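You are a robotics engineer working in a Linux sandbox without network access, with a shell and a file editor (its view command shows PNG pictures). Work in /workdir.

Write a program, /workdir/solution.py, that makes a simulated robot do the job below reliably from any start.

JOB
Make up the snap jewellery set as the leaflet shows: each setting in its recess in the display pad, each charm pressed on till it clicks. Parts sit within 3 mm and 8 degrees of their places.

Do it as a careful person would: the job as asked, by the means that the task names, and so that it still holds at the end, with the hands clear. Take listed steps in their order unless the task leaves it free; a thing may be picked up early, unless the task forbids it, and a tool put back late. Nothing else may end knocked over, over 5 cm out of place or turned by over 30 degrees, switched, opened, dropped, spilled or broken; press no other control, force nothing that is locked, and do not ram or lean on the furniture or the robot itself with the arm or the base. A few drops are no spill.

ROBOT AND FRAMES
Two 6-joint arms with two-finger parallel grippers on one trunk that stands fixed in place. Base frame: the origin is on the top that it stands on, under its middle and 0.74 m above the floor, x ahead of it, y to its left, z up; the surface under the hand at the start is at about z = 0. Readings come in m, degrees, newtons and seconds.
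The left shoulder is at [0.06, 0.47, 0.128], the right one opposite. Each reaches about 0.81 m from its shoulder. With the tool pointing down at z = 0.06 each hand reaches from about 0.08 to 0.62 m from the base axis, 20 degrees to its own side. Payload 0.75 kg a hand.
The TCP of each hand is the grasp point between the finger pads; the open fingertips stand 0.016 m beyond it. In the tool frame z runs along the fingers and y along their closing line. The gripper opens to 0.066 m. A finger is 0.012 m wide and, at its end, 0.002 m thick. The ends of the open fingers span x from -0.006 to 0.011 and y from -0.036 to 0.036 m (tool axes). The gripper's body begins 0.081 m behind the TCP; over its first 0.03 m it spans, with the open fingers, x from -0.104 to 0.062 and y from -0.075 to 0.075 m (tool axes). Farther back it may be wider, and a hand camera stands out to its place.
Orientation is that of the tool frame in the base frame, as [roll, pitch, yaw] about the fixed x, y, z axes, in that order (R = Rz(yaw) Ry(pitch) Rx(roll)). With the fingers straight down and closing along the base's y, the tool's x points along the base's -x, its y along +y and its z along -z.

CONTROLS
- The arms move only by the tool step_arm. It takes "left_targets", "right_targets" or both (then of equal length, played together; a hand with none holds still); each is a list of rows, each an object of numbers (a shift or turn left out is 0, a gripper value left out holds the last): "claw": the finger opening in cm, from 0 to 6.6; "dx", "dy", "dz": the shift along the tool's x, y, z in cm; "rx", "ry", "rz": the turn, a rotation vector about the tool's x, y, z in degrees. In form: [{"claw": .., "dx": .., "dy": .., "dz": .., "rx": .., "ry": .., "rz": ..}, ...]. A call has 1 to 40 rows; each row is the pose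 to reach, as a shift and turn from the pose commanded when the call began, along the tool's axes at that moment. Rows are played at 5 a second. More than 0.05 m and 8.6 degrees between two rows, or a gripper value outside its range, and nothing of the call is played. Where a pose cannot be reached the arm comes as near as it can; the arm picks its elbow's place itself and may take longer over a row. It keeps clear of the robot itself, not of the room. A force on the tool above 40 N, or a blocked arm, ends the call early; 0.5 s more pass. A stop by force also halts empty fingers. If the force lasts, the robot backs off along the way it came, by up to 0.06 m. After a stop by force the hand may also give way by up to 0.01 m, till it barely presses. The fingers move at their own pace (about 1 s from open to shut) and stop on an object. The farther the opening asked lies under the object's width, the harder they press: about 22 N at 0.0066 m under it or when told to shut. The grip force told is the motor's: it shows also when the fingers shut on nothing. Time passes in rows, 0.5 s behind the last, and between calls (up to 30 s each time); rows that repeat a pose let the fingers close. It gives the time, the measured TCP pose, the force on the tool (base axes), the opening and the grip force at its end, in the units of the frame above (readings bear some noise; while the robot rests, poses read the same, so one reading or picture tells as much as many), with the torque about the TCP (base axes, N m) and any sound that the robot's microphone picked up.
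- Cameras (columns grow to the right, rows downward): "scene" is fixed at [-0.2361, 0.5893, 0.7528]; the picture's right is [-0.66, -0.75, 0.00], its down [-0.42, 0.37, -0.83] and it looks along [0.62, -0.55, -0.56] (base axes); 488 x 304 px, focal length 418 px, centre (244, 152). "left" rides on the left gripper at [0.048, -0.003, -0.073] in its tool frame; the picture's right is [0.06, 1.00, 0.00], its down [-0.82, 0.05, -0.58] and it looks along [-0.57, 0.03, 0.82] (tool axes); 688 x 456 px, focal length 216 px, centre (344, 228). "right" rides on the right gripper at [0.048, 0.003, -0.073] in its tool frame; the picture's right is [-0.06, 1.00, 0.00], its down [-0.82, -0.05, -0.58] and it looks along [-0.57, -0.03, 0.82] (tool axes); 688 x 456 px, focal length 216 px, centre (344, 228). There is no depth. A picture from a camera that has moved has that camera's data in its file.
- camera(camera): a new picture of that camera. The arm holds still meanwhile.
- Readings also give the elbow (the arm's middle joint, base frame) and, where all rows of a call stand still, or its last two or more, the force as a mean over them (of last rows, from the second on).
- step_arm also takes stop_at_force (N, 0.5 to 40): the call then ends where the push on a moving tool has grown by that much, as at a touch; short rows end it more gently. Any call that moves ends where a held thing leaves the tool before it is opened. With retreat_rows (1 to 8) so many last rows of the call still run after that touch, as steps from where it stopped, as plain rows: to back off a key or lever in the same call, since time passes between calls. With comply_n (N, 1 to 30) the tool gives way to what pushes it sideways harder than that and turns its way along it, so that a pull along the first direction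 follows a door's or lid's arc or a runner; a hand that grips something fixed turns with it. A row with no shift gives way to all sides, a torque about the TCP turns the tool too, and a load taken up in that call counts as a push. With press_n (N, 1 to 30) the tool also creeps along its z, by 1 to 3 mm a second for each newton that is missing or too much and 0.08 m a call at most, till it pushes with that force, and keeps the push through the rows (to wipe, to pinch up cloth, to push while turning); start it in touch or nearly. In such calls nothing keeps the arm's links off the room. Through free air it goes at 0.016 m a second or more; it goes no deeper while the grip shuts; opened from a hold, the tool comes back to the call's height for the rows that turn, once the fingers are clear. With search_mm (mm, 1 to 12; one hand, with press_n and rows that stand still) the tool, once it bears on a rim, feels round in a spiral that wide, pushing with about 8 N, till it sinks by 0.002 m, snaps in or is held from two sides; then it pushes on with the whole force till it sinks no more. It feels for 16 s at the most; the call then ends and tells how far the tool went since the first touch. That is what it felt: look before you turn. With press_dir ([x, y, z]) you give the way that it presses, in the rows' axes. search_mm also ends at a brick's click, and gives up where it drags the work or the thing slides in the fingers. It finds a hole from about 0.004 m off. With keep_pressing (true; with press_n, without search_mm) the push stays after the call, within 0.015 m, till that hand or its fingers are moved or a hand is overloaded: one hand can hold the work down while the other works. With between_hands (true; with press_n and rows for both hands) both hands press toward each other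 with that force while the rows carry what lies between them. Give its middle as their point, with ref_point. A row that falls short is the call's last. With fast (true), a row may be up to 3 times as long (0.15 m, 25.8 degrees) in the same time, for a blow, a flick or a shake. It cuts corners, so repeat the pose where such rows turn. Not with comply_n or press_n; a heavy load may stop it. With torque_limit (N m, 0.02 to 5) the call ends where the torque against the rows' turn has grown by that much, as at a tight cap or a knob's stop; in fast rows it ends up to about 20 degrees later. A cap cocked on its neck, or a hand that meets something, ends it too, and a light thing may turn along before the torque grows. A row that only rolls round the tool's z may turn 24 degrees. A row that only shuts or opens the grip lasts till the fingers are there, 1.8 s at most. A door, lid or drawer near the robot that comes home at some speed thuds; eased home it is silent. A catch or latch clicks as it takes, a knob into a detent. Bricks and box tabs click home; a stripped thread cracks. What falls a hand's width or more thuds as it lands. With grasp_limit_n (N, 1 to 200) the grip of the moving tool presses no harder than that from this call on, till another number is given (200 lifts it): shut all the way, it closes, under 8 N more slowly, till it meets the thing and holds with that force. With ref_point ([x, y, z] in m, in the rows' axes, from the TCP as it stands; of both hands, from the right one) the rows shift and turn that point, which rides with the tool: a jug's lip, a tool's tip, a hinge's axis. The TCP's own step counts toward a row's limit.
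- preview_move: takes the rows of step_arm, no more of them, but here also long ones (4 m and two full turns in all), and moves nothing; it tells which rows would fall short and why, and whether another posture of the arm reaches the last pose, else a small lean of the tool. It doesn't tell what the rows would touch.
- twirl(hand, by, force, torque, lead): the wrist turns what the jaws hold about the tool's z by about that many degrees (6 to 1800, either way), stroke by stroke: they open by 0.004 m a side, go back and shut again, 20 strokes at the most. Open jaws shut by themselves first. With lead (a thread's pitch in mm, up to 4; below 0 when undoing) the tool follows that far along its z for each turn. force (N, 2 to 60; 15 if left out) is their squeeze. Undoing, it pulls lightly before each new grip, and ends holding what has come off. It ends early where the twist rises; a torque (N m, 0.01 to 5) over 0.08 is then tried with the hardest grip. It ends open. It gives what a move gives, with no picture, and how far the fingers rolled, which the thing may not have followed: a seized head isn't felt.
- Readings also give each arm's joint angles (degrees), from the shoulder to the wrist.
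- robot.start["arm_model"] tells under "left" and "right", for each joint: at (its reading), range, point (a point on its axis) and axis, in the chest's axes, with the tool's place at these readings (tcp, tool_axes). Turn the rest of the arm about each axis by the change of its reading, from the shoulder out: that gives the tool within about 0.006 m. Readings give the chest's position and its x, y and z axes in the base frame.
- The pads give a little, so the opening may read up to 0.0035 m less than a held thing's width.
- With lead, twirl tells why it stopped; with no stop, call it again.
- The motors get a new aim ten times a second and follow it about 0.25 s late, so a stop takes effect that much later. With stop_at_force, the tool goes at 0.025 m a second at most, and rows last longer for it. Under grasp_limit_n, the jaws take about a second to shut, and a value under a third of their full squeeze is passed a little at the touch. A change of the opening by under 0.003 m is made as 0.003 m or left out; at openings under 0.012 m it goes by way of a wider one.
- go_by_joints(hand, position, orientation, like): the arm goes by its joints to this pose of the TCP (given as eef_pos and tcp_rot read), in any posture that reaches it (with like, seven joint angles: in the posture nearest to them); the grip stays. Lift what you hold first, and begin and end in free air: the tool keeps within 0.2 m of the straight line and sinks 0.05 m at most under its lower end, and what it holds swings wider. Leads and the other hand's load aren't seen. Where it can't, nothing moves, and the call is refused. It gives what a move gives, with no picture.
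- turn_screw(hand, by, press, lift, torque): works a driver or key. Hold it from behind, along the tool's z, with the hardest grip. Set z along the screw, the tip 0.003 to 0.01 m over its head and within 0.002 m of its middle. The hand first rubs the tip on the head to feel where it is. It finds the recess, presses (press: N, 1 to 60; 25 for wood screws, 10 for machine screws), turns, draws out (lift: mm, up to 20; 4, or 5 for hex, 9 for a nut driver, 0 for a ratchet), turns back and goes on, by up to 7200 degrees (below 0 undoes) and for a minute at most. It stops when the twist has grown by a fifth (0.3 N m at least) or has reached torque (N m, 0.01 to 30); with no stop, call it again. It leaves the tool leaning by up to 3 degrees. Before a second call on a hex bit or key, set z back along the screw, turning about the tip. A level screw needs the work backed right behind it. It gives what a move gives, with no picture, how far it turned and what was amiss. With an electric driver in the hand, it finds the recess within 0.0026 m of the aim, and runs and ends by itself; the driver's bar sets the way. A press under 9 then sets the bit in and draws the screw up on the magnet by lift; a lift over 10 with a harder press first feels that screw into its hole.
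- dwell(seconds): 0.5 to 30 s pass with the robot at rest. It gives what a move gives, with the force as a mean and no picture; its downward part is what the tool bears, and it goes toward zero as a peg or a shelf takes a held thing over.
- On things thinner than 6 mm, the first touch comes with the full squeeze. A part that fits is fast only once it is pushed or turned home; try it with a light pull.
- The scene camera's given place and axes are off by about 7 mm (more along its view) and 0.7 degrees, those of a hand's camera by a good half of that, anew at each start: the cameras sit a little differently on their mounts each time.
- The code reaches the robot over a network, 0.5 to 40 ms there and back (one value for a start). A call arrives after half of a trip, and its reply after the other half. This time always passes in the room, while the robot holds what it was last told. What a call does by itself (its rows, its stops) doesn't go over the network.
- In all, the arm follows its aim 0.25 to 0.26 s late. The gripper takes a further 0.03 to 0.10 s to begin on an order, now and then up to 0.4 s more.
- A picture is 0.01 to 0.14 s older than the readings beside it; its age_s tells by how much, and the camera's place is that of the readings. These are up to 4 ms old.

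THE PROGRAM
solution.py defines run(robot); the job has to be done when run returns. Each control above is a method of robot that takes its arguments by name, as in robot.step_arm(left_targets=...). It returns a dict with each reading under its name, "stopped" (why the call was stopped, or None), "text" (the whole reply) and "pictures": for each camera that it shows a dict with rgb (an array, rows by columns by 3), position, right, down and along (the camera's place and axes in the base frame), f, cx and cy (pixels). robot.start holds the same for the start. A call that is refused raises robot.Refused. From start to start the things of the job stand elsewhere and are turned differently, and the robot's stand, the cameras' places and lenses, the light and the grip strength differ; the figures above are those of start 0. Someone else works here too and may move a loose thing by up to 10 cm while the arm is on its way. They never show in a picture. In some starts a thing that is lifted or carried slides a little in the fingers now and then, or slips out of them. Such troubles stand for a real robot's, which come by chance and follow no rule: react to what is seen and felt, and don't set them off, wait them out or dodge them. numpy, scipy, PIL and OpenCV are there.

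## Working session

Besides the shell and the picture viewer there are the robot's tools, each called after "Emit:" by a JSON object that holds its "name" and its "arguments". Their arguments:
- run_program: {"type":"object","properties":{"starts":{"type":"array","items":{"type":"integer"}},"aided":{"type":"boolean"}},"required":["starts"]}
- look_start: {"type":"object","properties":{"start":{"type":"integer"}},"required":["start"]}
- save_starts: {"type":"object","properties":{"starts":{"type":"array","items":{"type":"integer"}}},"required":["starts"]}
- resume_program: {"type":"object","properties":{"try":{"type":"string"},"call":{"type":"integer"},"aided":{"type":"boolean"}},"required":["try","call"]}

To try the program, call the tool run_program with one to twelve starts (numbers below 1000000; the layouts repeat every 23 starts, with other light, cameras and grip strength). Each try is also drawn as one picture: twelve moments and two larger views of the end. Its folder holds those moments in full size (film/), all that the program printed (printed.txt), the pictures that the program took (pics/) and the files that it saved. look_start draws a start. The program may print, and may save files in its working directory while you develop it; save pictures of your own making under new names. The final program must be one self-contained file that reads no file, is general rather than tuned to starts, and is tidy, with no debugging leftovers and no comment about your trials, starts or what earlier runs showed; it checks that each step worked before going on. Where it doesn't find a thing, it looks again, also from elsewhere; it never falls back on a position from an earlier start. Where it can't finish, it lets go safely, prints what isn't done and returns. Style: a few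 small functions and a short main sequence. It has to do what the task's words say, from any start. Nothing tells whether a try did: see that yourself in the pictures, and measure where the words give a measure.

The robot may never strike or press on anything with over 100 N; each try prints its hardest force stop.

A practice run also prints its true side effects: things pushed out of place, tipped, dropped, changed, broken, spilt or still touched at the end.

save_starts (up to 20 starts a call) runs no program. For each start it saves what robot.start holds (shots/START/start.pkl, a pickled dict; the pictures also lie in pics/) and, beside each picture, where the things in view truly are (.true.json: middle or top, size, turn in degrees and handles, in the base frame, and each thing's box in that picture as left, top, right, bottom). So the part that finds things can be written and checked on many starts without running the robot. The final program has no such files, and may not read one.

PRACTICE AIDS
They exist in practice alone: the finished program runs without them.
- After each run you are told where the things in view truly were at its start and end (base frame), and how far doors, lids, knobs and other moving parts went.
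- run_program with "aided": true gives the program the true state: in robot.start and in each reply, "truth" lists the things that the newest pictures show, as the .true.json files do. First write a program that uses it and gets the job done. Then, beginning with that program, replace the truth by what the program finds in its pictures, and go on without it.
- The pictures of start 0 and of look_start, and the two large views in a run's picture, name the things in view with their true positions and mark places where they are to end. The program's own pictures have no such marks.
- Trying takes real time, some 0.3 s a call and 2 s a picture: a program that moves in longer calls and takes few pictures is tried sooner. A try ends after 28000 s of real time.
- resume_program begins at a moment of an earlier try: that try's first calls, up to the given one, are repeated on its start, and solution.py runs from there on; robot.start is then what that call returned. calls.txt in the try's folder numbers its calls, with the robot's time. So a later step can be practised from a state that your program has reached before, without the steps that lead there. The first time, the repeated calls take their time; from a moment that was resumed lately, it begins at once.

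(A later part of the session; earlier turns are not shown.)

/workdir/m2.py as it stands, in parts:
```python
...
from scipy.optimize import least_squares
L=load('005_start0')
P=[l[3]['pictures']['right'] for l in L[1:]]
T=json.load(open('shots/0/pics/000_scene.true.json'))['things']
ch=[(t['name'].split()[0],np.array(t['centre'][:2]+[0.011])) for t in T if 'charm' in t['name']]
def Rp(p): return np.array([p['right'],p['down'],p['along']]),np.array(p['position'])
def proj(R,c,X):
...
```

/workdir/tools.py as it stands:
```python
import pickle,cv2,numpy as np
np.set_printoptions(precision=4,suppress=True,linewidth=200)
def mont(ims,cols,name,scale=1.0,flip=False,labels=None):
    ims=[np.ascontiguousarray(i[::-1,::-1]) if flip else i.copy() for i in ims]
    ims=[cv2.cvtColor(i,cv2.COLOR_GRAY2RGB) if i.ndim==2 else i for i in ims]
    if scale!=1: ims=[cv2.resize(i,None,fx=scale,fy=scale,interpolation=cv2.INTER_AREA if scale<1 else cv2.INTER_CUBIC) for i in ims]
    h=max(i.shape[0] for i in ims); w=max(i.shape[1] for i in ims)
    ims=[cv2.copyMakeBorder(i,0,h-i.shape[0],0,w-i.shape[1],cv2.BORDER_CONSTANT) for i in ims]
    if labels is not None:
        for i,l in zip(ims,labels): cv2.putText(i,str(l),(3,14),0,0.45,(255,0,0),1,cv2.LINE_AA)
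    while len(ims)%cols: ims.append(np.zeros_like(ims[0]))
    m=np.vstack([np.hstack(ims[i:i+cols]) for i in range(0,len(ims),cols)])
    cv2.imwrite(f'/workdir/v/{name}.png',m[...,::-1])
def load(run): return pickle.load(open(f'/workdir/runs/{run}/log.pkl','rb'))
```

View /workdir/v/a.png

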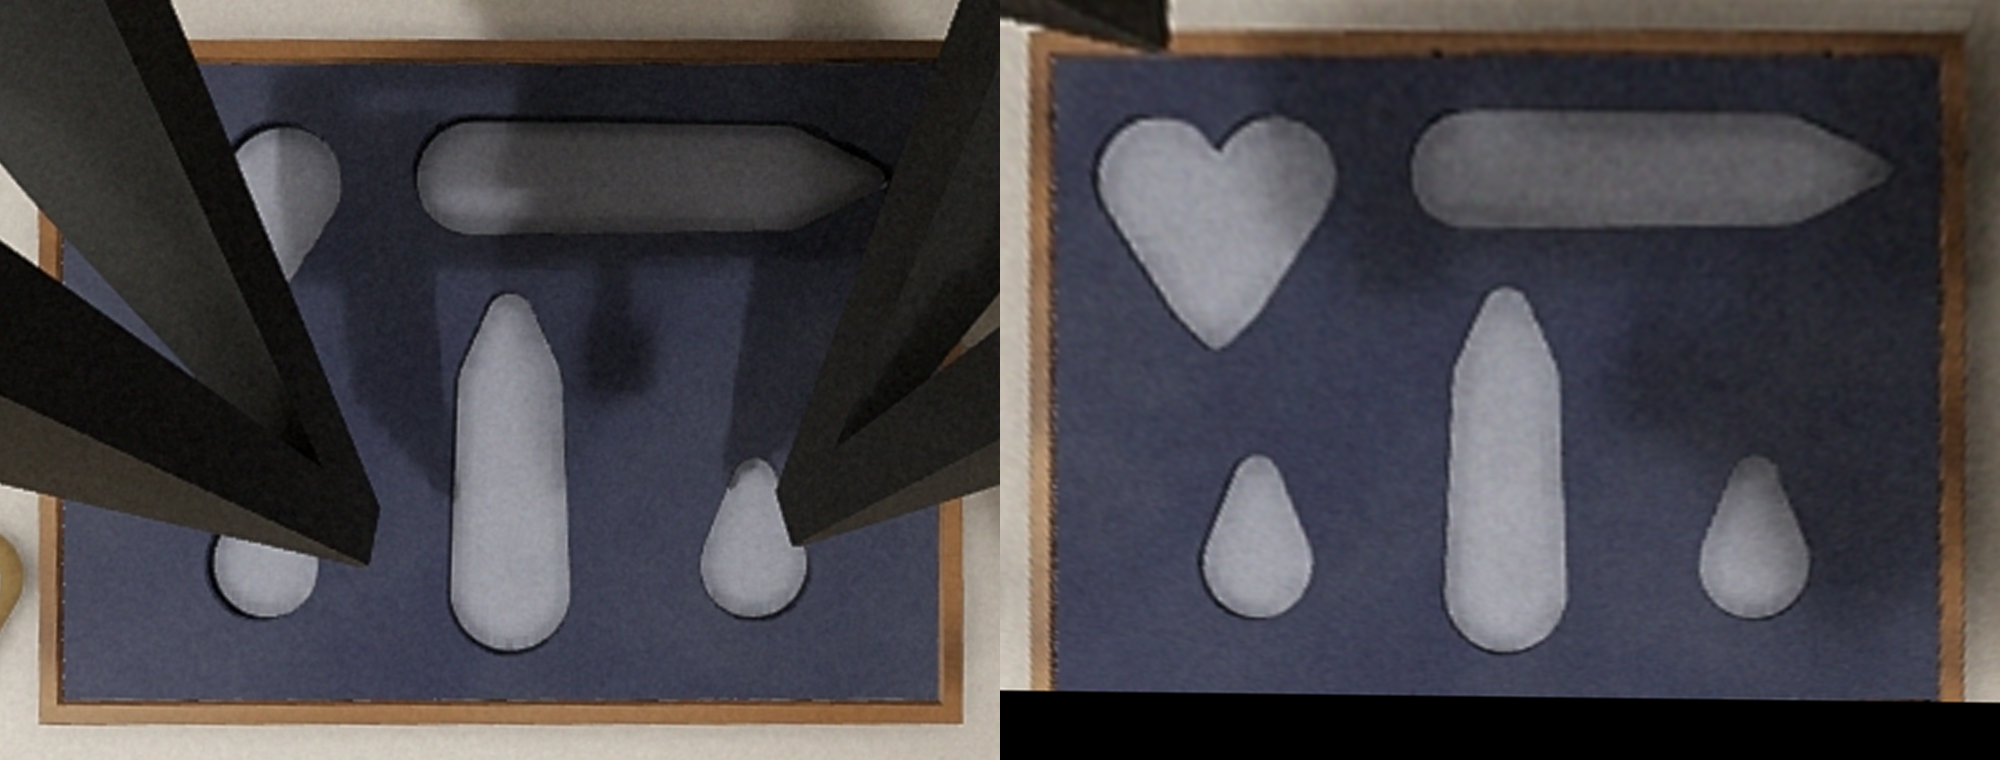

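```bash
cd /workdir; cat > e1.py <<'E'
from tools import *
import json
from scipy.spatial.transform import Rotation as Rot
from scipy.optimize import least_squares
F=216.5
def Tp(p):
    T=np.eye(4); T[:3,:3]=Rot.from_matrix(np.array([p['right'],p['down'],p['along']]).T).as_matrix(); T[:3,3]=p['position']; return T
def proj(T,X):
    q=(X-T[:3,3])@T[:3,:3]; return q[...,:2]/q[...,2:]*F+[343.5,227.5]
def nudge(T,d):
    S=T.copy(); S[:3,:3]=Rot.from_rotvec(d[:3]).as_matrix()@T[:3,:3]; S[:3,3]+=d[3:]; return S
def hull(circles,n_arc,n_line):
    """points+normals on the hull of ccw circles"""
    c=np.array(circles,float); n=len(c); ang=[]
    for i in range(n):
        d=c[(i+1)%n]-c[i]; L=np.hypot(*d[:2]); ang.append(np.arctan2(d[1],d[0])-np.arccos((c[i,2]-c[(i+1)%n,2])/L))
    P=[];N=[]
    for i in range(n):
        a0=ang[i-1]; a1=a0+(ang[i]-a0)%(2*np.pi)
        for t in (np.arange(n_arc[i])+.5)/max(n_arc[i],1):
            a=a0+t*(a1-a0); v=np.array([np.cos(a),np.sin(a)]); P.append(c[i,:2]+c[i,2]*v); N.append(v)
        v=np.array([np.cos(ang[i]),np.sin(ang[i])]); A=c[i,:2]+c[i,2]*v; B=c[(i+1)%n,:2]+c[(i+1)%n,2]*v
        for t in (np.arange(n_line[i])+.5)/max(n_line[i],1): P.append(A+t*(B-A)); N.append(v)
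    return np.array(P),np.array(N)
def place(PN,x,y,a):
    R=np.array([[np.cos(a),-np.sin(a)],[np.sin(a),np.cos(a)]]); return PN[0]@R.T+[x,y],PN[1]@R.T
# shapes in mm, +x toward the point
def drop(r,L,rt): return hull([(0,0,r),(L,0,rt)],[16,4],[7,7])
def bar(r,Ls,ws,Lt,rt,nt=3): return hull([(0,0,r),(Ls,-ws+1,1),(Lt,0,rt),(Ls,ws-1,1)],[16,0,nt,0],[20,7,7,20])
def heart(yl,r,L,rt):
    P,N=hull([(0,-yl,r),(L,0,rt),(0,yl,r)],[0,0,0],[12,12,0])
    a=np.radians(np.linspace(72,222,18)); v=np.c_[np.cos(a),np.sin(a)]
    return np.vstack([P,[0,yl]+r*v,([0,yl]+r*v)*[1,-1]]),np.vstack([N,v,v*[1,-1]])
M0=dict(er=14,eL=22,ert=5,e1x=-46,e1y=59,e2x=-46,e2y=-63,pr=15.3,pLs=52,pws=13.3,pLt=70,prt=5,px=-53,py=-2,
 sr=15,sLs=79,sws=14.7,sLt=103,srt=2,sx=50.5,sy=6,hy=14,hr=16,hL=39,hrt=3,hx=48,hyy=70,depth=3.,fW=110.,fH=80.,oW=116.,oH=86.,oz=0.5,iz=0.0)
def rect(H,W):
    t=(np.arange(30)+.5)/15-1; o=np.ones(30)
    return np.vstack([np.c_[o*H,t*W],np.c_[-o*H,t*W],np.c_[t*H,o*W],np.c_[t*H,-o*W]]),np.repeat([[1,0],[-1,0],[0,1],[0,-1]],30,0)*1.
def model(m,eye):
    rec=[place(drop(m['er'],m['eL'],m['ert']),m['e1x'],m['e1y'],0),place(drop(m['er'],m['eL'],m['ert']),m['e2x'],m['e2y'],0),
     place(bar(m['pr'],m['pLs'],m['pws'],m['pLt'],m['prt']),m['px'],m['py'],0),place(bar(m['sr'],m['sLs'],m['sws'],m['sLt'],m['srt'],1),m['sx'],m['sy'],-np.pi/2),
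     place(heart(m['hy'],m['hr'],m['hL'],m['hrt']),m['hx'],m['hyy'],np.pi)]
    P=np.vstack([r[0] for r in rec]);N=np.vstack([r[1] for r in rec])
    vis=((eye[:2]*1000-P)*N).sum(1)<0
    Z=np.where(vis,-m['depth'],0); kind=np.zeros(len(P),int)
    P1,N1=rect(m['fH'],m['fW']); P2,N2=rect(m['oH'],m['oW'])
    v1=((eye[:2]*1000-P1)*N1).sum(1)<0; v2=((eye[:2]*1000-P2)*N2).sum(1)<0
    X=np.c_[np.vstack([P,P1,P2]),np.r_[Z,np.where(v1,m['iz'],m['oz']),np.full(120,m['oz'])]]/1000
    return X,np.c_[np.vstack([N,N1,N2]),np.zeros(len(X))],np.r_[kind,np.ones(120,int),np.where(v2,2,-1)]
def chans(rgb):
    f=cv2.GaussianBlur(rgb.astype(np.float32),(0,0),0.6)
    g=f.mean(2); return g,(f[...,0]-f[...,2]),cv2.GaussianBlur(g,(0,0),2)
def search(im,uv,n,reach,sign):
    o=np.arange(-reach-1,reach+1.01,0.5); t=np.c_[-n[:,1],n[:,0]]; s=0
    for k in (-1,0,1):
        q=(uv[:,None]+o[None,:,None]*n[:,None]+k*t[:,None]).astype(np.float32)
        s=s+cv2.remap(im,q[...,0],q[...,1],cv2.INTER_CUBIC,borderMode=cv2.BORDER_REPLICATE)/3
    g=(s[:,2:]-s[:,:-2])*sign; o=o[1:-1]
    k=np.argmax(g[:,1:-1]*np.exp(-0.5*(o[1:-1]/reach)**2),1)+1; i=np.arange(len(k))
    a,b,c=g[i,k-1],g[i,k],g[i,k+1]
    d=np.clip((a-c)/np.minimum(2*(a-2*b+c),-1e-6),-1,1)
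    return o[k]+d*.5,np.where((b>=a)&(b>=c),b,0)
def measure(ch,mask,T,m,reach):
    X,N,kind=model(m,T[:3,3]); uv=proj(T,X); Tn=np.c_[-N[:,1],N[:,0],N[:,2]]
    t=proj(T,X+Tn*1e-4)-uv; n=np.c_[-t[:,1],t[:,0]]; n/=np.linalg.norm(n,axis=1)[:,None]; n*=np.sign(((proj(T,X+N*1e-4)-uv)*n).sum(1))[:,None]
    d0,s0=search(ch[0],uv,n,reach,-1); d1,s1=search(ch[1],uv,n,reach,1); d2,s2=search(ch[0],uv,n,reach,1)
    d=np.choose(np.maximum(kind,0),[d0,d1,d2]); s=np.choose(np.maximum(kind,0),[s0,s1,s2])
    ui=np.round(uv).astype(int); ok=(ui[:,0]>3)&(ui[:,0]<684)&(ui[:,1]>3)&(ui[:,1]<452)&(kind>=0)&(s>5)&((X-T[:3,3])@T[:3,2]>0.02)
    ok[ok]&=~mask[ui[ok,1],ui[ok,0]]
    return uv+d[:,None]*n,n,ok,X
def track(ch,mask,T,m,reaches=(12,8,5,3,2)):
    for reach in reaches:
        q,n,ok,X=measure(ch,mask,T,m,reach)
        if ok.sum()<30: return T,None
        s=least_squares(lambda d:np.r_[((proj(nudge(T,d),X[ok])-q[ok])*n[ok]).sum(1),d*[20,20,20,100,100,100]*0.2],np.zeros(6),loss='cauchy',f_scale=reach/6,x_scale=0.01)
        T=nudge(T,s.x)
    return T,(ok.sum(),np.median(np.abs(s.fun)))
def ortho(im,T,z,xs,ys):
    X,Y=np.meshgrid(xs,ys,indexing='ij'); W=np.stack([X,Y,np.full_like(X,z)],-1)
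    u=proj(T,W).astype(np.float32); u[(W-T[:3,3])@T[:3,2]<0.01]=-10
    return cv2.remap(im,u[...,0],u[...,1],cv2.INTER_LINEAR)
def fingermask(P):
    g=np.median([p['rgb'].mean(2) for p in P],0); g=np.percentile([p['rgb'].mean(2) for p in P],80,0)
    m=(g<75).astype(np.uint8); m[:150]=0
    return cv2.dilate(cv2.morphologyEx(m,cv2.MORPH_OPEN,np.ones((3,3))),np.ones((9,9)))>0
def coarse(rgb,T,m):
    """search xy+yaw of pad in base frame"""
    res=0.002; xs=np.arange(0.15,0.6,res); ys=np.arange(-0.45,0.05,res)
    f=ortho(rgb,T,0.018,xs,ys).astype(np.float32); blue=np.clip((f[...,2]-f[...,0])/(f.sum(2)+30)*12,-1,1)
    best=(-1e9,)
    for a in np.radians(np.arange(-12,13,2)):
        k=np.full((140,140),0,np.float32)
        for (H,W,v) in ((100,130,-1),(80,110,1)):
            pts=place((np.array([[H,W],[H,-W],[-H,-W],[-H,W]])/2.,np.zeros((1,2))),70,70,a)[0]
            cv2.fillPoly(k,[np.round(pts[:,::-1]).astype(np.int32)],v)
        r=cv2.filter2D(blue,-1,k,borderType=cv2.BORDER_CONSTANT); i,j=np.unravel_index(r.argmax(),r.shape)
        if r.max()>best[0]: best=(r.max(),xs[i],ys[j],a)
    Pd=np.eye(4); Pd[:3,:3]=Rot.from_euler('z',best[3]).as_matrix(); Pd[:3,3]=[best[1],best[2],0.018]
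    return np.linalg.inv(Pd)@T
if __name__=='__main__':
    out={}
    for run in ('005_start0','005_start7','005_start17','005_start4'):
        L=load(run)[1:]; P=[l[3]['pictures']['right'] for l in L]
        mask=fingermask(P[7:]); ims=[]; D=None; out[run]=[]
        for i in [14,0]+list(range(7,14))+list(range(15,28)):
            ch=chans(P[i]['rgb']); cands=[coarse(P[i]['rgb'],Tp(P[i]),M0)]
            if D is not None: cands+=[D[0]@Tp(P[i])@D[1]]
            rs=[track(ch,mask,T,M0) for T in cands]; T,q=max(rs,key=lambda r:r[1][0]/(r[1][1]+.3) if r[1] else 0)
            if D is None:
                Pd=T@np.linalg.inv(Tp(P[i])); D=(Pd,np.eye(4))
            print(run,i,q); out[run].append((i,T,q))
            im=P[i]['rgb'].copy()
            for u in proj(T,model(M0,T[:3,3])[0]): cv2.circle(im,tuple(int(np.clip(v,-1e4,1e4)) for v in u),1,(255,0,0),-1)
            ims.append(im)
        mont(ims,6,'t'+run,0.48)
    pickle.dump(out,open('e1.pkl','wb'))
E
python3 e1.py | awk '{printf "%s %s %s %s | ", substr($1,10),$2,$3,substr($4,1,17)} NR%4==0{print ""}' | sed 's/np.int64//g; s/np.float64//g'
```

```text
0 14 ((365), (0.3537 | 0 0 ((390), (0.2838 | 0 7 ((319), (0.4270 | 0 8 ((219), (0.3761 | 
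0 9 ((334), (0.2869 | 0 10 ((295), (0.3876 | 0 11 ((244), (0.3173 | 0 12 ((348), (0.3354 | 
0 13 ((269), (0.4319 | 0 15 ((269), (0.2966 | 0 16 ((206), (0.3170 | 0 17 ((233), (0.2240 | 
0 18 ((338), (0.3445 | 0 19 ((285), (0.3920 | 0 20 ((208), (0.4347 | 0 21 ((255), (0.3781 | 
0 22 ((314), (0.3359 | 0 23 ((346), (0.3597 | 0 24 ((179), (0.1804 | 0 25 ((354), (0.2089 | 
0 26 ((405), (0.2727 | 0 27 ((307), (0.3832 | 7 14 ((345), (0.3431 | 7 0 ((315), (0.2027 | 
7 7 ((308), (0.2841 | 7 8 ((220), (0.3223 | 7 9 ((292), (0.1948 | 7 10 ((276), (0.2814 | 
7 11 ((229), (0.3449 | 7 12 ((294), (0.2857 | 7 13 ((243), (0.3455 | 7 15 ((266), (0.2521 | 
7 16 ((215), (0.2913 | 7 17 ((234), (0.2769 | 7 18 ((327), (0.2961 | 7 19 ((265), (0.3478 | 
7 20 ((188), (0.3452 | 7 21 ((255), (0.3018 | 7 22 ((292), (0.3133 | 7 23 ((302), (0.3169 | 
7 24 ((189), (0.3480 | 7 25 ((326), (0.2000 | 7 26 ((336), (0.2071 | 7 27 ((290), (0.2676 | 
17 14 ((350), (0.3407 | 17 0 ((293), (0.2627 | 17 7 ((287), (0.3097 | 17 8 ((201), (0.3449 | 
17 9 ((303), (0.1958 | 17 10 ((266), (0.2398 | 17 11 ((224), (0.2963 | 17 12 ((282), (0.3210 | 
17 13 ((218), (0.3605 | 17 15 ((261), (0.2275 | 17 16 ((177), (0.2868 | 17 17 ((196), (0.2319 | 
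17 18 ((333), (0.3484 | 17 19 ((216), (0.3152 | 17 20 ((176), (0.3582 | 17 21 ((235), (0.2874 | 
17 22 ((321), (0.3718 | 17 23 ((297), (0.2884 | 17 24 ((204), (0.2874 | 17 25 ((333), (0.1887 | 
17 26 ((313), (0.1721 | 17 27 ((293), (0.3704 | 4 14 ((116), (0.2597 | 4 0 ((359), (0.2716 | 
4 7 ((113), (0.2467 | 4 8 ((79), (0.1104 | 4 9 ((294), (0.2885 | 4 10 ((307), (0.3904 | 
4 11 ((260), (0.2771 | 4 12 ((170), (0.3113 | 4 13 ((101), (0.1847 | 4 15 ((244), (0.2633 | 
4 16 ((188), (0.2119 | 4 17 ((306), (0.3191 | 4 18 ((180), (0.4238 | 4 19 ((114), (0.1079 | 
4 20 None  | 4 21 ((98), (0.2129 | 4 22 ((182), (0.2982 | 4 23 ((102), (0.2022 | 
4 24 ((244), (0.2082 | 4 25 ((428), (0.2736 | 4 26 ((383), (0.3366 | 4 27 ((91), (0.1608 | 
```

```bash
cd /workdir; cat > e2.py <<'E'
from e1 import *
import e1
from scipy.sparse import lil_matrix
out=pickle.load(open('e1.pkl','rb')); V=[]
for run in out:
    L=load(run)[1:]; P=[l[3]['pictures']['right'] for l in L]; mask=fingermask(P[7:])
    for i,T,q in out[run]:
        if q and q[0]>165 and q[1]<0.45 and not (run.endswith('4') and i in (18,22)): V.append([run,i,T,chans(P[i]['rgb']),mask])
keys=[k for k in M0 if k not in('fW',)]; m=dict(M0)
runs=list(out)
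for it in range(4):
    meas=[measure(v[3],v[4],v[2],m,2.5) for v in V]
    def one(j,mm,d,ex):
        q,n,ok,_=meas[j]; X=model(mm,V[j][2][:3,3])[0][ok]
        u=proj(nudge(V[j][2],d),X)-[343.5,227.5]; u=u*(1+ex[0]+ex[1]*(u**2).sum(1)[:,None]/F**2)+[343.5,227.5]
        return ((u-q[ok])*n[ok]).sum(1)
    nk=len(keys)+2; Hs=np.zeros((nk,nk)); gs=np.zeros(nk); keep=[]; rr=[]
    for j in range(len(V)):
        r=one(j,m,np.zeros(6),[0,0]); rr.append(r); w=1/(1+(r/0.4)**2)
        A=np.array([(one(j,{**m,k:m[k]+.01},np.zeros(6),[0,0])-r)/.01 for k in keys]+[(one(j,m,np.zeros(6),e*1e-4)-r)/1e-4 for e in np.eye(2)]).T
        B=np.array([(one(j,m,e*1e-5,[0,0])-r)/1e-5 for e in np.eye(6)]).T
        Bi=np.linalg.inv(B.T@(w[:,None]*B)); C=B.T@(w[:,None]*A); b=B.T@(w*r)
        Hs+=A.T@(w[:,None]*A)-C.T@Bi@C; gs+=A.T@(w*r)-C.T@Bi@b; keep.append((Bi,C,b))
    print('with intr',-np.linalg.solve(Hs+np.eye(nk)*1,gs)[-2:])
    dx=np.r_[-np.linalg.solve(Hs[:-2,:-2]+np.eye(nk-2)*3,gs[:-2]),0,0]
    for k,d in zip(keys,dx): m[k]+=d
    for v,(Bi,C,b) in zip(V,keep): v[2]=nudge(v[2],-Bi@(b+C@dx))
    print(it,np.median(np.abs(np.concatenate(rr))))
print({k:round(float(v),2) for k,v in m.items()})
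pickle.dump((m,[v[:3] for v in V]),open('e2.pkl','wb'))
E
python3 e2.py
```

```text
with intr [ 0.0002 -0.0005]
0 0.35009193420412726
with intr [-0.0002 -0.0003]
1 0.14826381206512884
with intr [-0.0003 -0.0003]
2 0.10206166654823912
with intr [-0.0003 -0.0003]
3 0.09508087486028019
{'er': 13.82, 'eL': 20.7, 'ert': 5.94, 'e1x': -46.01, 'e1y': 60.01, 'e2x': -46.0, 'e2y': -64.17, 'pr': 15.35, 'pLs': 54.8, 'pws': 13.25, 'pLt': 69.59, 'prt': 6.08, 'px': -52.99, 'py': -2.07, 'sr': 14.82, 'sLs': 80.98, 'sws': 13.81, 'sLt': 101.57, 'srt': 3.62, 'sx': 52.05, 'sy': 6.94, 'hy': 14.42, 'hr': 15.54, 'hL': 39.87, 'hrt': 4.45, 'hx': 49.76, 'hyy': 70.06, 'depth': 1.95, 'fW': 110.0, 'fH': 80.01, 'oW': 116.28, 'oH': 86.2, 'oz': 0.3, 'iz': 0.82}
```

```bash
cd /workdir; cat > e3.py <<'E'
from e1 import *
m,V=pickle.load(open('e2.pkl','rb'))
J6=[0,1,3,4,5,6]
def fk(am,q):
    T=np.eye(4); ax=[];pt=[]
    for k,j in enumerate(J6):
        a=np.array(am['axis'][j]); a/=np.linalg.norm(a); p=np.array(am['point'][j])+[0,0,0.128]
        ax.append(T[:3,:3]@a); pt.append(T[:3,:3]@p+T[:3,3])
        S=np.eye(4); S[:3,:3]=Rot.from_rotvec(a*np.radians(q[k]-am['at'][j])).as_matrix(); S[:3,3]=p-S[:3,:3]@p; T=T@S
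    E=np.eye(4); E[:3,:3]=Rot.from_matrix(np.array(am['tool_axes']).T).as_matrix(); E[:3,3]=np.array(am['tcp'])+[0,0,0.128]
    return T@E,np.array(ax),np.array(pt)
def grav(T,ax,pt):
    ms=[(0.8,(pt[1]+pt[2])/2,1),(0.9,(pt[2]+pt[4])/2,2),(0.9,T[:3,3]-0.12*T[:3,2]-0.01*T[:3,0],5)]
    return np.array([sum(np.cross(c-pt[j],[0,0,-9.8*mm])@ax[j] for mm,c,l in ms if l>=j) for j in range(6)])
if __name__=='__main__':
  for run in ('005_start0','005_start7','005_start17'):
    L=load(run); am=L[0][2]['arm_model']['right']; L=L[1:]; D=[]
    for r,i,T in V:
        if r!=run: continue
        rd=L[i][2]; q=np.array(rd['right_joint angles'])[J6]; E,ax,pt=fk(am,q)
        qprev=np.array(L[i-1][2]['right_joint angles'])[J6] if i else np.array(am['at'])[J6]
        D.append((i,T,Tp(L[i][3]['pictures']['right']),q,ax,pt,grav(E,ax,pt),np.sign(q-qprev),E[:3,3]-rd['right_eef_pos']))
    print(run,'fk err',np.abs([d[-1] for d in D]).max(0))
    def resid(x,mode):
        Pd=np.eye(4); Pd[:3,:3]=Rot.from_euler('z',x[2]).as_matrix(); Pd[:3,3]=[x[0],x[1],x[3]]; R=[]
        for i,T,C,q,ax,pt,g,sg,_ in D:
            dq=x[4:10]+(mode>=1)*x[16:22]*g+(mode>=2)*x[22:28]*np.tanh(g*10)+(mode>=3)*x[28:34]*sg
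            S=np.eye(4)
            for a,p,d in zip(ax,pt,dq):
                U=np.eye(4); U[:3,:3]=Rot.from_rotvec(a*d).as_matrix(); U[:3,3]=p-U[:3,:3]@p; S=S@U
            A=S@C@nudge(np.eye(4),x[10:16]); B=Pd@T
            R.append(np.r_[(B[:3,3]-A[:3,3])*1000,np.degrees(Rot.from_matrix(B[:3,:3]@A[:3,:3].T).as_rotvec())])
        return np.array(R)
    for mode in range(4):
        x0=np.zeros(34); x0[:4]=[.37,-.2,0,.018]
        s=least_squares(lambda x:np.r_[(resid(x,mode)*[1,1,1,4,4,4]).ravel(),x[4:10]*20,x[10:13]*100,x[13:16]*100,x[16:]*20,(x[3]-.018)*1000],x0)
        R=resid(s.x,mode); x=s.x
        print(mode,'rms',R.std(0).round(2),'pad',x[:4],'off',np.degrees(x[4:10]).round(2),'mnt',np.degrees(x[10:13]).round(2),(x[13:16]*1000).round(1))
        if mode>=1: print('     c',np.degrees(x[16:22]).round(2),'bl',np.degrees(x[22:28]).round(2),'dir',np.degrees(x[28:34]).round(2))
    if run.endswith('t0'):
        for d,r in zip(D,R): print(d[0],d[3].round(0),d[6].round(2),r.round(2))
E
python3 e3.py
```

```text
005_start0 fk err [0.0006 0.0006 0.0007]
0 rms [0.37 0.27 0.69 0.18 0.08 0.05] pad [ 0.3736 -0.1851  0.0028  0.0179] off [-0.   -0.37 -0.11  1.06 -0.1  -2.76] mnt [ 0.42 -0.16 -0.24] [ 0.3 -1.9 11.8]
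1 rms [0.31 0.29 0.66 0.17 0.09 0.06] pad [ 0.3732 -0.1853  0.0028  0.018 ] off [-0.   -0.51  1.14  1.07 -0.07 -2.77] mnt [ 0.4  -0.16 -0.24] [ 0.3 -2.  11.9]
     c [ 0.    0.01 -0.31  0.24  0.31  0.4 ] bl [0. 0. 0. 0. 0. 0.] dir [0. 0. 0. 0. 0. 0.]
2 rms [0.32 0.27 0.66 0.16 0.09 0.05] pad [ 0.3732 -0.1854  0.0027  0.018 ] off [-0.   -0.26  0.64  1.06 -0.07 -2.76] mnt [ 0.42 -0.16 -0.24] [ 0.3 -2.1 11.9]
     c [ 0.    0.01 -0.34  1.23  0.4   0.02] bl [-0.   -0.26  0.64 -0.19 -0.01  0.19] dir [0. 0. 0. 0. 0. 0.]
3 rms [0.31 0.27 0.65 0.16 0.08 0.05] pad [ 0.3732 -0.1854  0.0026  0.018 ] off [-0.   -0.27  0.64  1.06 -0.13 -2.76] mnt [ 0.42 -0.16 -0.24] [ 0.3 -1.9 11.7]
     c [-0.    0.02 -0.33  1.26  0.34  0.02] bl [ 0.   -0.27  0.64 -0.2  -0.    0.19] dir [-0.02 -0.03 -0.01 -0.01  0.01  0.02]
14 [37. 14. 75.  0. 93. 37.] [ 0.    6.83  4.02  0.05  0.05 -0.  ] [ 0.02 -0.43 -0.6   0.06 -0.04 -0.06]
0 [49. -5. 93.  8. 99. 50.] [ 0.    4.62  3.94 -0.03 -0.03 -0.  ] [ 0.16 -0.07  0.43 -0.   -0.03 -0.06]
7 [37. 15. 85.  0. 82. 38.] [ 0.    6.84  3.96  0.05  0.05 -0.  ] [-0.2  -0.4  -0.58  0.02  0.02 -0.06]
8 [37. 17. 92.  0. 71. 38.] [ 0.    6.95  3.79  0.05  0.06 -0.  ] [-0.19  0.28 -0.18  0.01  0.09  0.09]
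9 [36. 19. 86. 11. 93. 35.] [ 0.    6.99  3.71 -0.09 -0.14 -0.  ] [ 0.32  0.06 -0.07 -0.06  0.04 -0.01]
10 [ 32.  30.  76.  18. 105.  32.] [ 0.    7.86  3.52 -0.17 -0.29 -0.  ] [-0.11  0.12 -0.29 -0.03 -0.   -0.01]
11 [32. 32. 79. 18. 99. 30.] [ 0.    7.97  3.41 -0.16 -0.29 -0.  ] [-0.61  0.12  0.08 -0.02 -0.05  0.06]
12 [45. 32. 69.  7. 89. 44.] [ 0.    8.34  3.84 -0.03 -0.06 -0.  ] [ 0.12  0.12  0.74  0.16  0.06 -0.01]
13 [26. 11. 99.  4. 80. 25.] [ 0.    6.18  3.67 -0.02 -0.05 -0.  ] [-0.03  0.18 -0.31 -0.17  0.05  0.05]
15 [ 46.  16.  86.  -0.  78. -44.] [ 0.    6.96  3.93 -0.06  0.05  0.  ] [-0.07 -0.06 -0.12  0.19  0.12  0.04]
16 [ 36.   6. 102.   0.  74. 126.] [ 0.    5.67  3.71  0.07 -0.07 -0.  ] [ 0.34 -0.09  0.1  -0.01  0.13  0.07]
17 [  45.    5.  103.   -0.   74. -125.] [ 0.    5.56  3.71 -0.07 -0.07  0.  ] [0.31 0.13 0.47 0.09 0.21 0.08]
18 [42. 16. 87.  0. 78. -3.] [ 0.    6.95  3.94 -0.    0.07  0.  ] [-0.11  0.29 -0.38  0.15  0.02 -0.01]
19 [36. 10. 96.  0. 76. 80.] [ 0.    6.19  3.8   0.08 -0.01 -0.  ] [ 0.05 -0.32 -0.02 -0.02  0.04  0.04]
20 [ 41.  10.  98. -15.  59.  48.] [ 0.    6.37  3.99  0.2   0.2  -0.  ] [-0.43  0.41 -0.25  0.01 -0.07  0.04]
21 [ 46.  22.  81. -14.  93.  47.] [ 0.    7.34  3.75  0.22 -0.13 -0.03] [ 0.32  0.34  0.34  0.04 -0.06  0.03]
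22 [ 31.   7. 103.  19.  63.  23.] [ 0.    5.97  3.92 -0.15  0.15  0.03] [-0.43  0.01 -0.38 -0.05  0.05 -0.  ]
23 [  4.  -6. 101.   0.  88.   4.] [0.   4.61 4.02 0.   0.06 0.  ] [-0.24 -0.72 -1.05 -0.33  0.17 -0.07]
24 [  5. -26. 117.   0.  90.   5.] [0.   2.42 4.04 0.   0.08 0.  ] [-0.45  0.04 -0.4  -0.34  0.22 -0.02]
25 [61. 12. 77.  0. 92. 61.] [ 0.    6.64  4.    0.07  0.03 -0.  ] [ 0.52 -0.25  1.53  0.27  0.08  0.01]
26 [ 70. -16. 115. -14.  78.  73.] [ 0.    3.42  4.    0.24  0.06 -0.  ] [ 0.49 -0.03  1.67  0.34 -0.02  0.05]
27 [38. 14. 86. -0. 81. 38.] [ 0.    6.81  3.96  0.05  0.05 -0.  ] [ 0.21  0.25 -0.74  0.01  0.08 -0.04]
005_start7 fk err [0.0003 0.0005 0.0004]
0 rms [0.31 0.39 0.23 0.06 0.06 0.03] pad [ 0.3828 -0.195  -0.0137  0.018 ] off [-0.    0.35 -0.72 -2.98  0.04  0.61] mnt [-0.16 -0.15 -0.08] [ 1.2  3.1 -9.4]
1 rms [0.32 0.39 0.22 0.06 0.06 0.03] pad [ 0.3826 -0.195  -0.0137  0.0181] off [-0.    0.3  -0.28 -2.98  0.03  0.61] mnt [-0.16 -0.15 -0.08] [ 1.2  3.1 -9.4]
     c [-0.    0.   -0.11  0.01  0.01  0.25] bl [0. 0. 0. 0. 0. 0.] dir [0. 0. 0. 0. 0. 0.]
2 rms [0.32 0.39 0.22 0.06 0.06 0.03] pad [ 0.3826 -0.195  -0.0138  0.0181] off [-0.    0.15 -0.14 -2.98  0.04  0.61] mnt [-0.16 -0.15 -0.08] [ 1.2  3.1 -9.4]
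     c [-0.    0.   -0.11  0.29  0.01  0.01] bl [-0.    0.15 -0.14 -0.05  0.    0.13] dir [0. 0. 0. 0. 0. 0.]
3 rms [0.32 0.39 0.22 0.06 0.05 0.03] pad [ 0.3827 -0.195  -0.0138  0.0181] off [-0.    0.15 -0.2  -2.98  0.05  0.61] mnt [-0.15 -0.15 -0.08] [ 1.2  3.  -9.4]
     c [ 0.    0.   -0.08  0.25  0.01  0.02] bl [-0.    0.15 -0.2  -0.05 -0.    0.15] dir [ 0.    0.    0.01 -0.01 -0.01 -0.  ]
005_start17 fk err [0.0005 0.0005 0.0004]
0 rms [0.26 0.25 0.26 0.07 0.04 0.06] pad [ 0.3663 -0.1853  0.0048  0.0174] off [-0.   -0.25  0.4   0.62  1.74  1.87] mnt [0.08 0.02 0.1 ] [0.2 1.  2.4]
1 rms [0.25 0.25 0.25 0.06 0.04 0.05] pad [ 0.3662 -0.1853  0.0049  0.0176] off [-0.   -0.25  0.97  0.62  1.72  1.86] mnt [0.09 0.01 0.1 ] [0.2 1.1 2.2]
     c [ 0.   -0.   -0.14 -0.09 -0.06  0.52] bl [0. 0. 0. 0. 0. 0.] dir [0. 0. 0. 0. 0. 0.]
2 rms [0.25 0.25 0.25 0.06 0.04 0.05] pad [ 0.3662 -0.1854  0.0049  0.0176] off [-0.   -0.13  0.51  0.62  1.73  1.87] mnt [0.1  0.02 0.1 ] [0.2 1.  2.2]
     c [ 0.   -0.   -0.16  0.17  0.1   0.03] bl [ 0.   -0.13  0.51 -0.05 -0.03  0.27] dir [0. 0. 0. 0. 0. 0.]
3 rms [0.25 0.25 0.24 0.06 0.04 0.05] pad [ 0.3663 -0.1853  0.0049  0.0176] off [ 0.   -0.14  0.43  0.62  1.73  1.87] mnt [0.11 0.01 0.1 ] [0.2 1.  2.2]
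     c [-0.    0.   -0.12  0.17  0.02  0.03] bl [ 0.   -0.14  0.43 -0.05 -0.02  0.28] dir [-0.   -0.01  0.01  0.   -0.01  0.  ]
```

```bash
cd /workdir; cat > solution.py <<'E'
import numpy as np, pickle, time
from scipy.spatial.transform import Rotation as Rot
J6=[0,1,3,4,5,6]
def fk(am,q):
    T=np.eye(4); ax=[];pt=[]
    for k,j in enumerate(J6):
        a=np.array(am['axis'][j]); a/=np.linalg.norm(a); p=np.array(am['point'][j])+[0,0,0.128]
        ax.append(T[:3,:3]@a); pt.append(T[:3,:3]@p+T[:3,3])
        S=np.eye(4); S[:3,:3]=Rot.from_rotvec(a*np.radians(q[k]-am['at'][j])).as_matrix(); S[:3,3]=p-S[:3,:3]@p; T=T@S
    E=np.eye(4); E[:3,:3]=Rot.from_matrix(np.array(am['tool_axes']).T).as_matrix(); E[:3,3]=np.array(am['tcp'])+[0,0,0.128]
    return T@E,np.array(ax),np.array(pt)
def ik(am,G,q):
    q=np.array(q,float)
    for _ in range(30):
        T,ax,pt=fk(am,q); e=np.r_[G[:3,3]-T[:3,3],Rot.from_matrix(G[:3,:3]@T[:3,:3].T).as_rotvec()]
        q+=np.degrees(np.linalg.solve(np.c_[np.cross(ax,T[:3,3]-pt),ax].T,e))
    return q
def run(robot):
    am=robot.start['arm_model']['right']; log=[('start',None,robot.start,None)]
    for P in ([0.40,-0.19,0.07],):
        r=robot.go_by_joints(hand='right',position=P,orientation=[180,0,180])
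        cmd=np.eye(4); cmd[:3,:3]=np.diag([-1.,1,-1]); cmd[:3,3]=P
        q0=ik(am,cmd,np.array(r['right_joint angles'])[J6])
        def send(qs,tag):
            nonlocal cmd
            rows=[]
            for q in qs:
                G=fk(am,q)[0]; D=np.linalg.inv(cmd)@G; v=Rot.from_matrix(D[:3,:3]).as_rotvec(degrees=True)
                rows.append(dict(zip(('dx','dy','dz','rx','ry','rz'),map(float,np.r_[D[:3,3]*100,v]))))
            r=robot.step_arm(right_targets=rows); cmd=G
            log.append((tag,qs[-1],r,None))
        log.append(('go',q0,r,None))
        for k in list(range(1,9))+list(range(7,-9,-1))+list(range(-7,9)):
            send([q0+k*0.2*np.array([1,1,-1,1,1,1])],'tri')
        for k in range(3): log.append(('dwell',log[-1][1],robot.dwell(seconds=2),None))
        rng=np.random.default_rng(0)
        for k in range(10):
            q=q0+rng.normal(size=6)*1.5
            send([q],'rand'); send([q],'again')
        for k in range(8):
            q=q0+rng.normal(size=6)*1.5
            send([q+a*np.array([1,1,-1,1,1,1]) for a in (1.2,1.2,-1,-1,.8,.8,-.6,-.6,.45,.45,-.3,-.3,.15,0)],'dither')
    pickle.dump(log,open('log.pkl','wb'))
E
```

```text
(no output)
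```

Emit:
{"name": "run_program", "arguments": {"starts": [0,7]}}

```text
start 0: the program crashed; ended at 68 s after 69 calls; force stops 0; side effects: none; picture: runs/006_start0/film.png
truly, at the start (base frame, m): hair slide middle [0.479, 0.023, 0.006], turned -94.0 degrees; long pendant middle [0.382, 0.059, 0.006], turned -93.0 degrees; heart brooch middle [0.308, -0.022, 0.006], turned -88.0 degrees; drop earring middle [0.237, 0.069, 0.006], turned -23.0 degrees; drop earring middle [0.296, 0.052, 0.006], turned 165.0 degrees; pink snap charm middle [0.207, -0.259, 0.006], turned -89.0 degrees; white snap charm middle [0.096, -0.333, 0.006], turned 21.0 degrees; blue snap charm middle [0.412, -0.377, 0.006], turned 175.0 degrees; pink snap charm middle [0.564, -0.446, 0.006], turned -162.0 degrees; green snap charm middle [0.496, -0.373, 0.006], turned 27.0 degrees; white snap charm middle [0.195, -0.537, 0.006], turned 66.0 degrees; pink snap charm middle [0.25, -0.049, 0.006], turned 146.0 degrees; blue snap charm middle [0.222, -0.429, 0.006], turned 148.0 degrees; green snap charm middle [0.184, -0.165, 0.006], turned -11.0 degrees; white snap charm middle [0.355, -0.543, 0.006], turned -116.0 degrees; yellow snap charm middle [0.313, -0.487, 0.006], turned -149.0 degrees
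truly, at the end (base frame, m): hair slide middle [0.479, 0.023, 0.006], turned -94.0 degrees; long pendant middle [0.382, 0.059, 0.006], turned -93.0 degrees; heart brooch middle [0.308, -0.022, 0.006], turned -88.0 degrees; drop earring middle [0.237, 0.069, 0.006], turned -23.0 degrees; drop earring middle [0.296, 0.052, 0.006], turned 165.0 degrees; pink snap charm middle [0.207, -0.259, 0.006], turned -89.0 degrees; white snap charm middle [0.096, -0.333, 0.006], turned 21.0 degrees; blue snap charm middle [0.412, -0.377, 0.006], turned 175.0 degrees; pink snap charm middle [0.564, -0.446, 0.006], turned -162.0 degrees; white snap charm middle [0.195, -0.537, 0.006], turned 66.0 degrees; pink snap charm middle [0.25, -0.049, 0.006], turned 146.0 degrees; blue snap charm middle [0.222, -0.429, 0.006], turned 148.0 degrees; green snap charm middle [0.184, -0.165, 0.006], turned -11.0 degrees; yellow snap charm middle [0.252, -0.384, 0.006], turned -77.0 degrees; display pad middle [0.375, -0.188, 0.009], turned -90.0 degrees; moulding base plate middle [0.375, 0.374, 0.033], turned -90.0 degrees
Traceback (most recent call last):
  File "solution.py", line 42, in run
    send([q+a*np.array([1,1,-1,1,1,1]) for a in (1.2,1.2,-1,-1,.8,.8,-.6,-.6,.45,.45,-.3,-.3,.15,0)],'dither')
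    ~~~~^^^^^^^^^^^^^^^^^^^^^^^^^^^^^^^^^^^^^^^^^^^^^^^^^^^^^^^^^^^^^^^^^^^^^^^^^^^^^^^^^^^^^^^^^^^^^^^^^^^^^^
  File "solution.py", line 30, in send
    r=robot.step_arm(right_targets=rows); cmd=G
Refused: row 1 steps farther than a row can; nothing moved

start 7: the program crashed; ended at 66 s after 69 calls; force stops 0; side effects: none; picture: runs/006_start7/film.png
truly, at the start (base frame, m): hair slide middle [0.604, 0.088, 0.006], turned 31.0 degrees; long pendant middle [0.437, -0.015, 0.006], turned -64.0 degrees; heart brooch middle [0.324, 0.012, 0.006], turned 105.0 degrees; drop earring middle [0.175, 0.08, 0.006], turned -112.0 degrees; drop earring middle [0.129, -0.031, 0.006], turned 55.0 degrees; pink snap charm middle [0.495, -0.218, 0.006], turned 111.0 degrees; white snap charm middle [0.597, -0.474, 0.006], turned 151.0 degrees; blue snap charm middle [0.362, -0.376, 0.006], turned -123.0 degrees; pink snap charm middle [0.228, -0.465, 0.006], turned -115.0 degrees; green snap charm middle [0.175, -0.161, 0.006], turned -105.0 degrees; white snap charm middle [0.296, -0.347, 0.006], turned -74.0 degrees; pink snap charm middle [0.336, -0.468, 0.006], turned -157.0 degrees; blue snap charm middle [0.315, -0.387, 0.006], turned -76.0 degrees; green snap charm middle [0.246, -0.308, 0.006], turned -45.0 degrees; white snap charm middle [0.423, -0.478, 0.006], turned 58.0 degrees; yellow snap charm middle [0.467, -0.35, 0.006], turned 43.0 degrees
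truly, at the end (base frame, m): hair slide middle [0.604, 0.088, 0.006], turned 31.0 degrees; long pendant middle [0.437, -0.015, 0.006], turned -64.0 degrees; heart brooch middle [0.324, 0.012, 0.006], turned 105.0 degrees; drop earring middle [0.175, 0.08, 0.006], turned -112.0 degrees; drop earring middle [0.129, -0.031, 0.006], turned 55.0 degrees; pink snap charm middle [0.495, -0.218, 0.006], turned 111.0 degrees; blue snap charm middle [0.362, -0.376, 0.006], turned -123.0 degrees; green snap charm middle [0.175, -0.161, 0.006], turned -105.0 degrees; green snap charm middle [0.246, -0.308, 0.006], turned -45.0 degrees; yellow snap charm middle [0.412, -0.338, 0.006], turned 55.0 degrees; display pad middle [0.375, -0.188, 0.009], turned -90.0 degrees; jewellery set leaflet middle [0.639, -0.188, 0.133], turned -90.0 degrees; moulding base plate middle [0.375, 0.374, 0.033], turned -90.0 degrees; mould box leaflet middle [0.639, 0.374, 0.133], turned -90.0 degrees; corner post middle [0.438, 0.129, 0.022], turned 0.0 degrees; corner post middle [0.438, 0.239, 0.022], turned -90.0 degrees
Traceback (most recent call last):
  File "solution.py", line 42, in run
    send([q+a*np.array([1,1,-1,1,1,1]) for a in (1.2,1.2,-1,-1,.8,.8,-.6,-.6,.45,.45,-.3,-.3,.15,0)],'dither')
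    ~~~~^^^^^^^^^^^^^^^^^^^^^^^^^^^^^^^^^^^^^^^^^^^^^^^^^^^^^^^^^^^^^^^^^^^^^^^^^^^^^^^^^^^^^^^^^^^^^^^^^^^^^^
  File "solution.py", line 30, in send
    r=robot.step_arm(right_targets=rows); cmd=G
Refused: row 1 steps farther than a row can; nothing moved
```

```bash
cd /workdir; sed -i 's/rng.normal(size=6)\*1.5/rng.uniform(-1,1,size=6)*1.0/' solution.py
```

```text
(no output)
```

Emit:
{"name": "run_program", "arguments": {"starts": [0,7], "aided": true}}

```text
start 0: the program ran to its end; ended at 81 s after 72 calls; force stops 0; side effects: none; picture: runs/007_start0/film.png
truly, at the start (base frame, m): hair slide middle [0.479, 0.023, 0.006], turned -94.0 degrees; long pendant middle [0.382, 0.059, 0.006], turned -93.0 degrees; heart brooch middle [0.308, -0.022, 0.006], turned -88.0 degrees; drop earring middle [0.237, 0.069, 0.006], turned -23.0 degrees; drop earring middle [0.296, 0.052, 0.006], turned 165.0 degrees; pink snap charm middle [0.207, -0.259, 0.006], turned -89.0 degrees; white snap charm middle [0.096, -0.333, 0.006], turned 21.0 degrees; blue snap charm middle [0.412, -0.377, 0.006], turned 175.0 degrees; pink snap charm middle [0.564, -0.446, 0.006], turned -162.0 degrees; green snap charm middle [0.496, -0.373, 0.006], turned 27.0 degrees; white snap charm middle [0.195, -0.537, 0.006], turned 66.0 degrees; pink snap charm middle [0.25, -0.049, 0.006], turned 146.0 degrees; blue snap charm middle [0.222, -0.429, 0.006], turned 148.0 degrees; green snap charm middle [0.184, -0.165, 0.006], turned -11.0 degrees; white snap charm middle [0.355, -0.543, 0.006], turned -116.0 degrees; yellow snap charm middle [0.313, -0.487, 0.006], turned -149.0 degrees
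truly, at the end (base frame, m): hair slide middle [0.479, 0.023, 0.006], turned -94.0 degrees; long pendant middle [0.382, 0.059, 0.006], turned -93.0 degrees; heart brooch middle [0.308, -0.022, 0.006], turned -88.0 degrees; drop earring middle [0.237, 0.069, 0.006], turned -23.0 degrees; drop earring middle [0.296, 0.052, 0.006], turned 165.0 degrees; pink snap charm middle [0.207, -0.259, 0.006], turned -89.0 degrees; white snap charm middle [0.096, -0.333, 0.006], turned 21.0 degrees; blue snap charm middle [0.412, -0.377, 0.006], turned 175.0 degrees; pink snap charm middle [0.564, -0.446, 0.006], turned -162.0 degrees; white snap charm middle [0.195, -0.537, 0.006], turned 66.0 degrees; pink snap charm middle [0.25, -0.049, 0.006], turned 146.0 degrees; blue snap charm middle [0.222, -0.429, 0.006], turned 148.0 degrees; green snap charm middle [0.184, -0.165, 0.006], turned -11.0 degrees; yellow snap charm middle [0.252, -0.384, 0.006], turned -77.0 degrees; display pad middle [0.375, -0.188, 0.009], turned -90.0 degrees; moulding base plate middle [0.375, 0.374, 0.033], turned -90.0 degrees

start 7: the program ran to its end; ended at 80 s after 72 calls; force stops 0; side effects: none; picture: runs/007_start7/film.png
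truly, at the start (base frame, m): hair slide middle [0.604, 0.088, 0.006], turned 31.0 degrees; long pendant middle [0.437, -0.015, 0.006], turned -64.0 degrees; heart brooch middle [0.324, 0.012, 0.006], turned 105.0 degrees; drop earring middle [0.175, 0.08, 0.006], turned -112.0 degrees; drop earring middle [0.129, -0.031, 0.006], turned 55.0 degrees; pink snap charm middle [0.495, -0.218, 0.006], turned 111.0 degrees; white snap charm middle [0.597, -0.474, 0.006], turned 151.0 degrees; blue snap charm middle [0.362, -0.376, 0.006], turned -123.0 degrees; pink snap charm middle [0.228, -0.465, 0.006], turned -115.0 degrees; green snap charm middle [0.175, -0.161, 0.006], turned -105.0 degrees; white snap charm middle [0.296, -0.347, 0.006], turned -74.0 degrees; pink snap charm middle [0.336, -0.468, 0.006], turned -157.0 degrees; blue snap charm middle [0.315, -0.387, 0.006], turned -76.0 degrees; green snap charm middle [0.246, -0.308, 0.006], turned -45.0 degrees; white snap charm middle [0.423, -0.478, 0.006], turned 58.0 degrees; yellow snap charm middle [0.467, -0.35, 0.006], turned 43.0 degrees
truly, at the end (base frame, m): hair slide middle [0.604, 0.088, 0.006], turned 31.0 degrees; long pendant middle [0.437, -0.015, 0.006], turned -64.0 degrees; heart brooch middle [0.324, 0.012, 0.006], turned 105.0 degrees; drop earring middle [0.175, 0.08, 0.006], turned -112.0 degrees; drop earring middle [0.129, -0.031, 0.006], turned 55.0 degrees; pink snap charm middle [0.495, -0.218, 0.006], turned 111.0 degrees; blue snap charm middle [0.362, -0.376, 0.006], turned -123.0 degrees; green snap charm middle [0.175, -0.161, 0.006], turned -105.0 degrees; green snap charm middle [0.246, -0.308, 0.006], turned -45.0 degrees; yellow snap charm middle [0.412, -0.338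, 0.006], turned 55.0 degrees; display pad middle [0.375, -0.188, 0.009], turned -90.0 degrees; jewellery set leaflet middle [0.639, -0.188, 0.133], turned -90.0 degrees; moulding base plate middle [0.375, 0.374, 0.033], turned -90.0 degrees; corner post middle [0.438, 0.129, 0.022], turned 0.0 degrees; mould box leaflet middle [0.639, 0.374, 0.133], turned -90.0 degrees; long wall middle [0.38, 0.159, 0.024], turned -90.0 degrees
```

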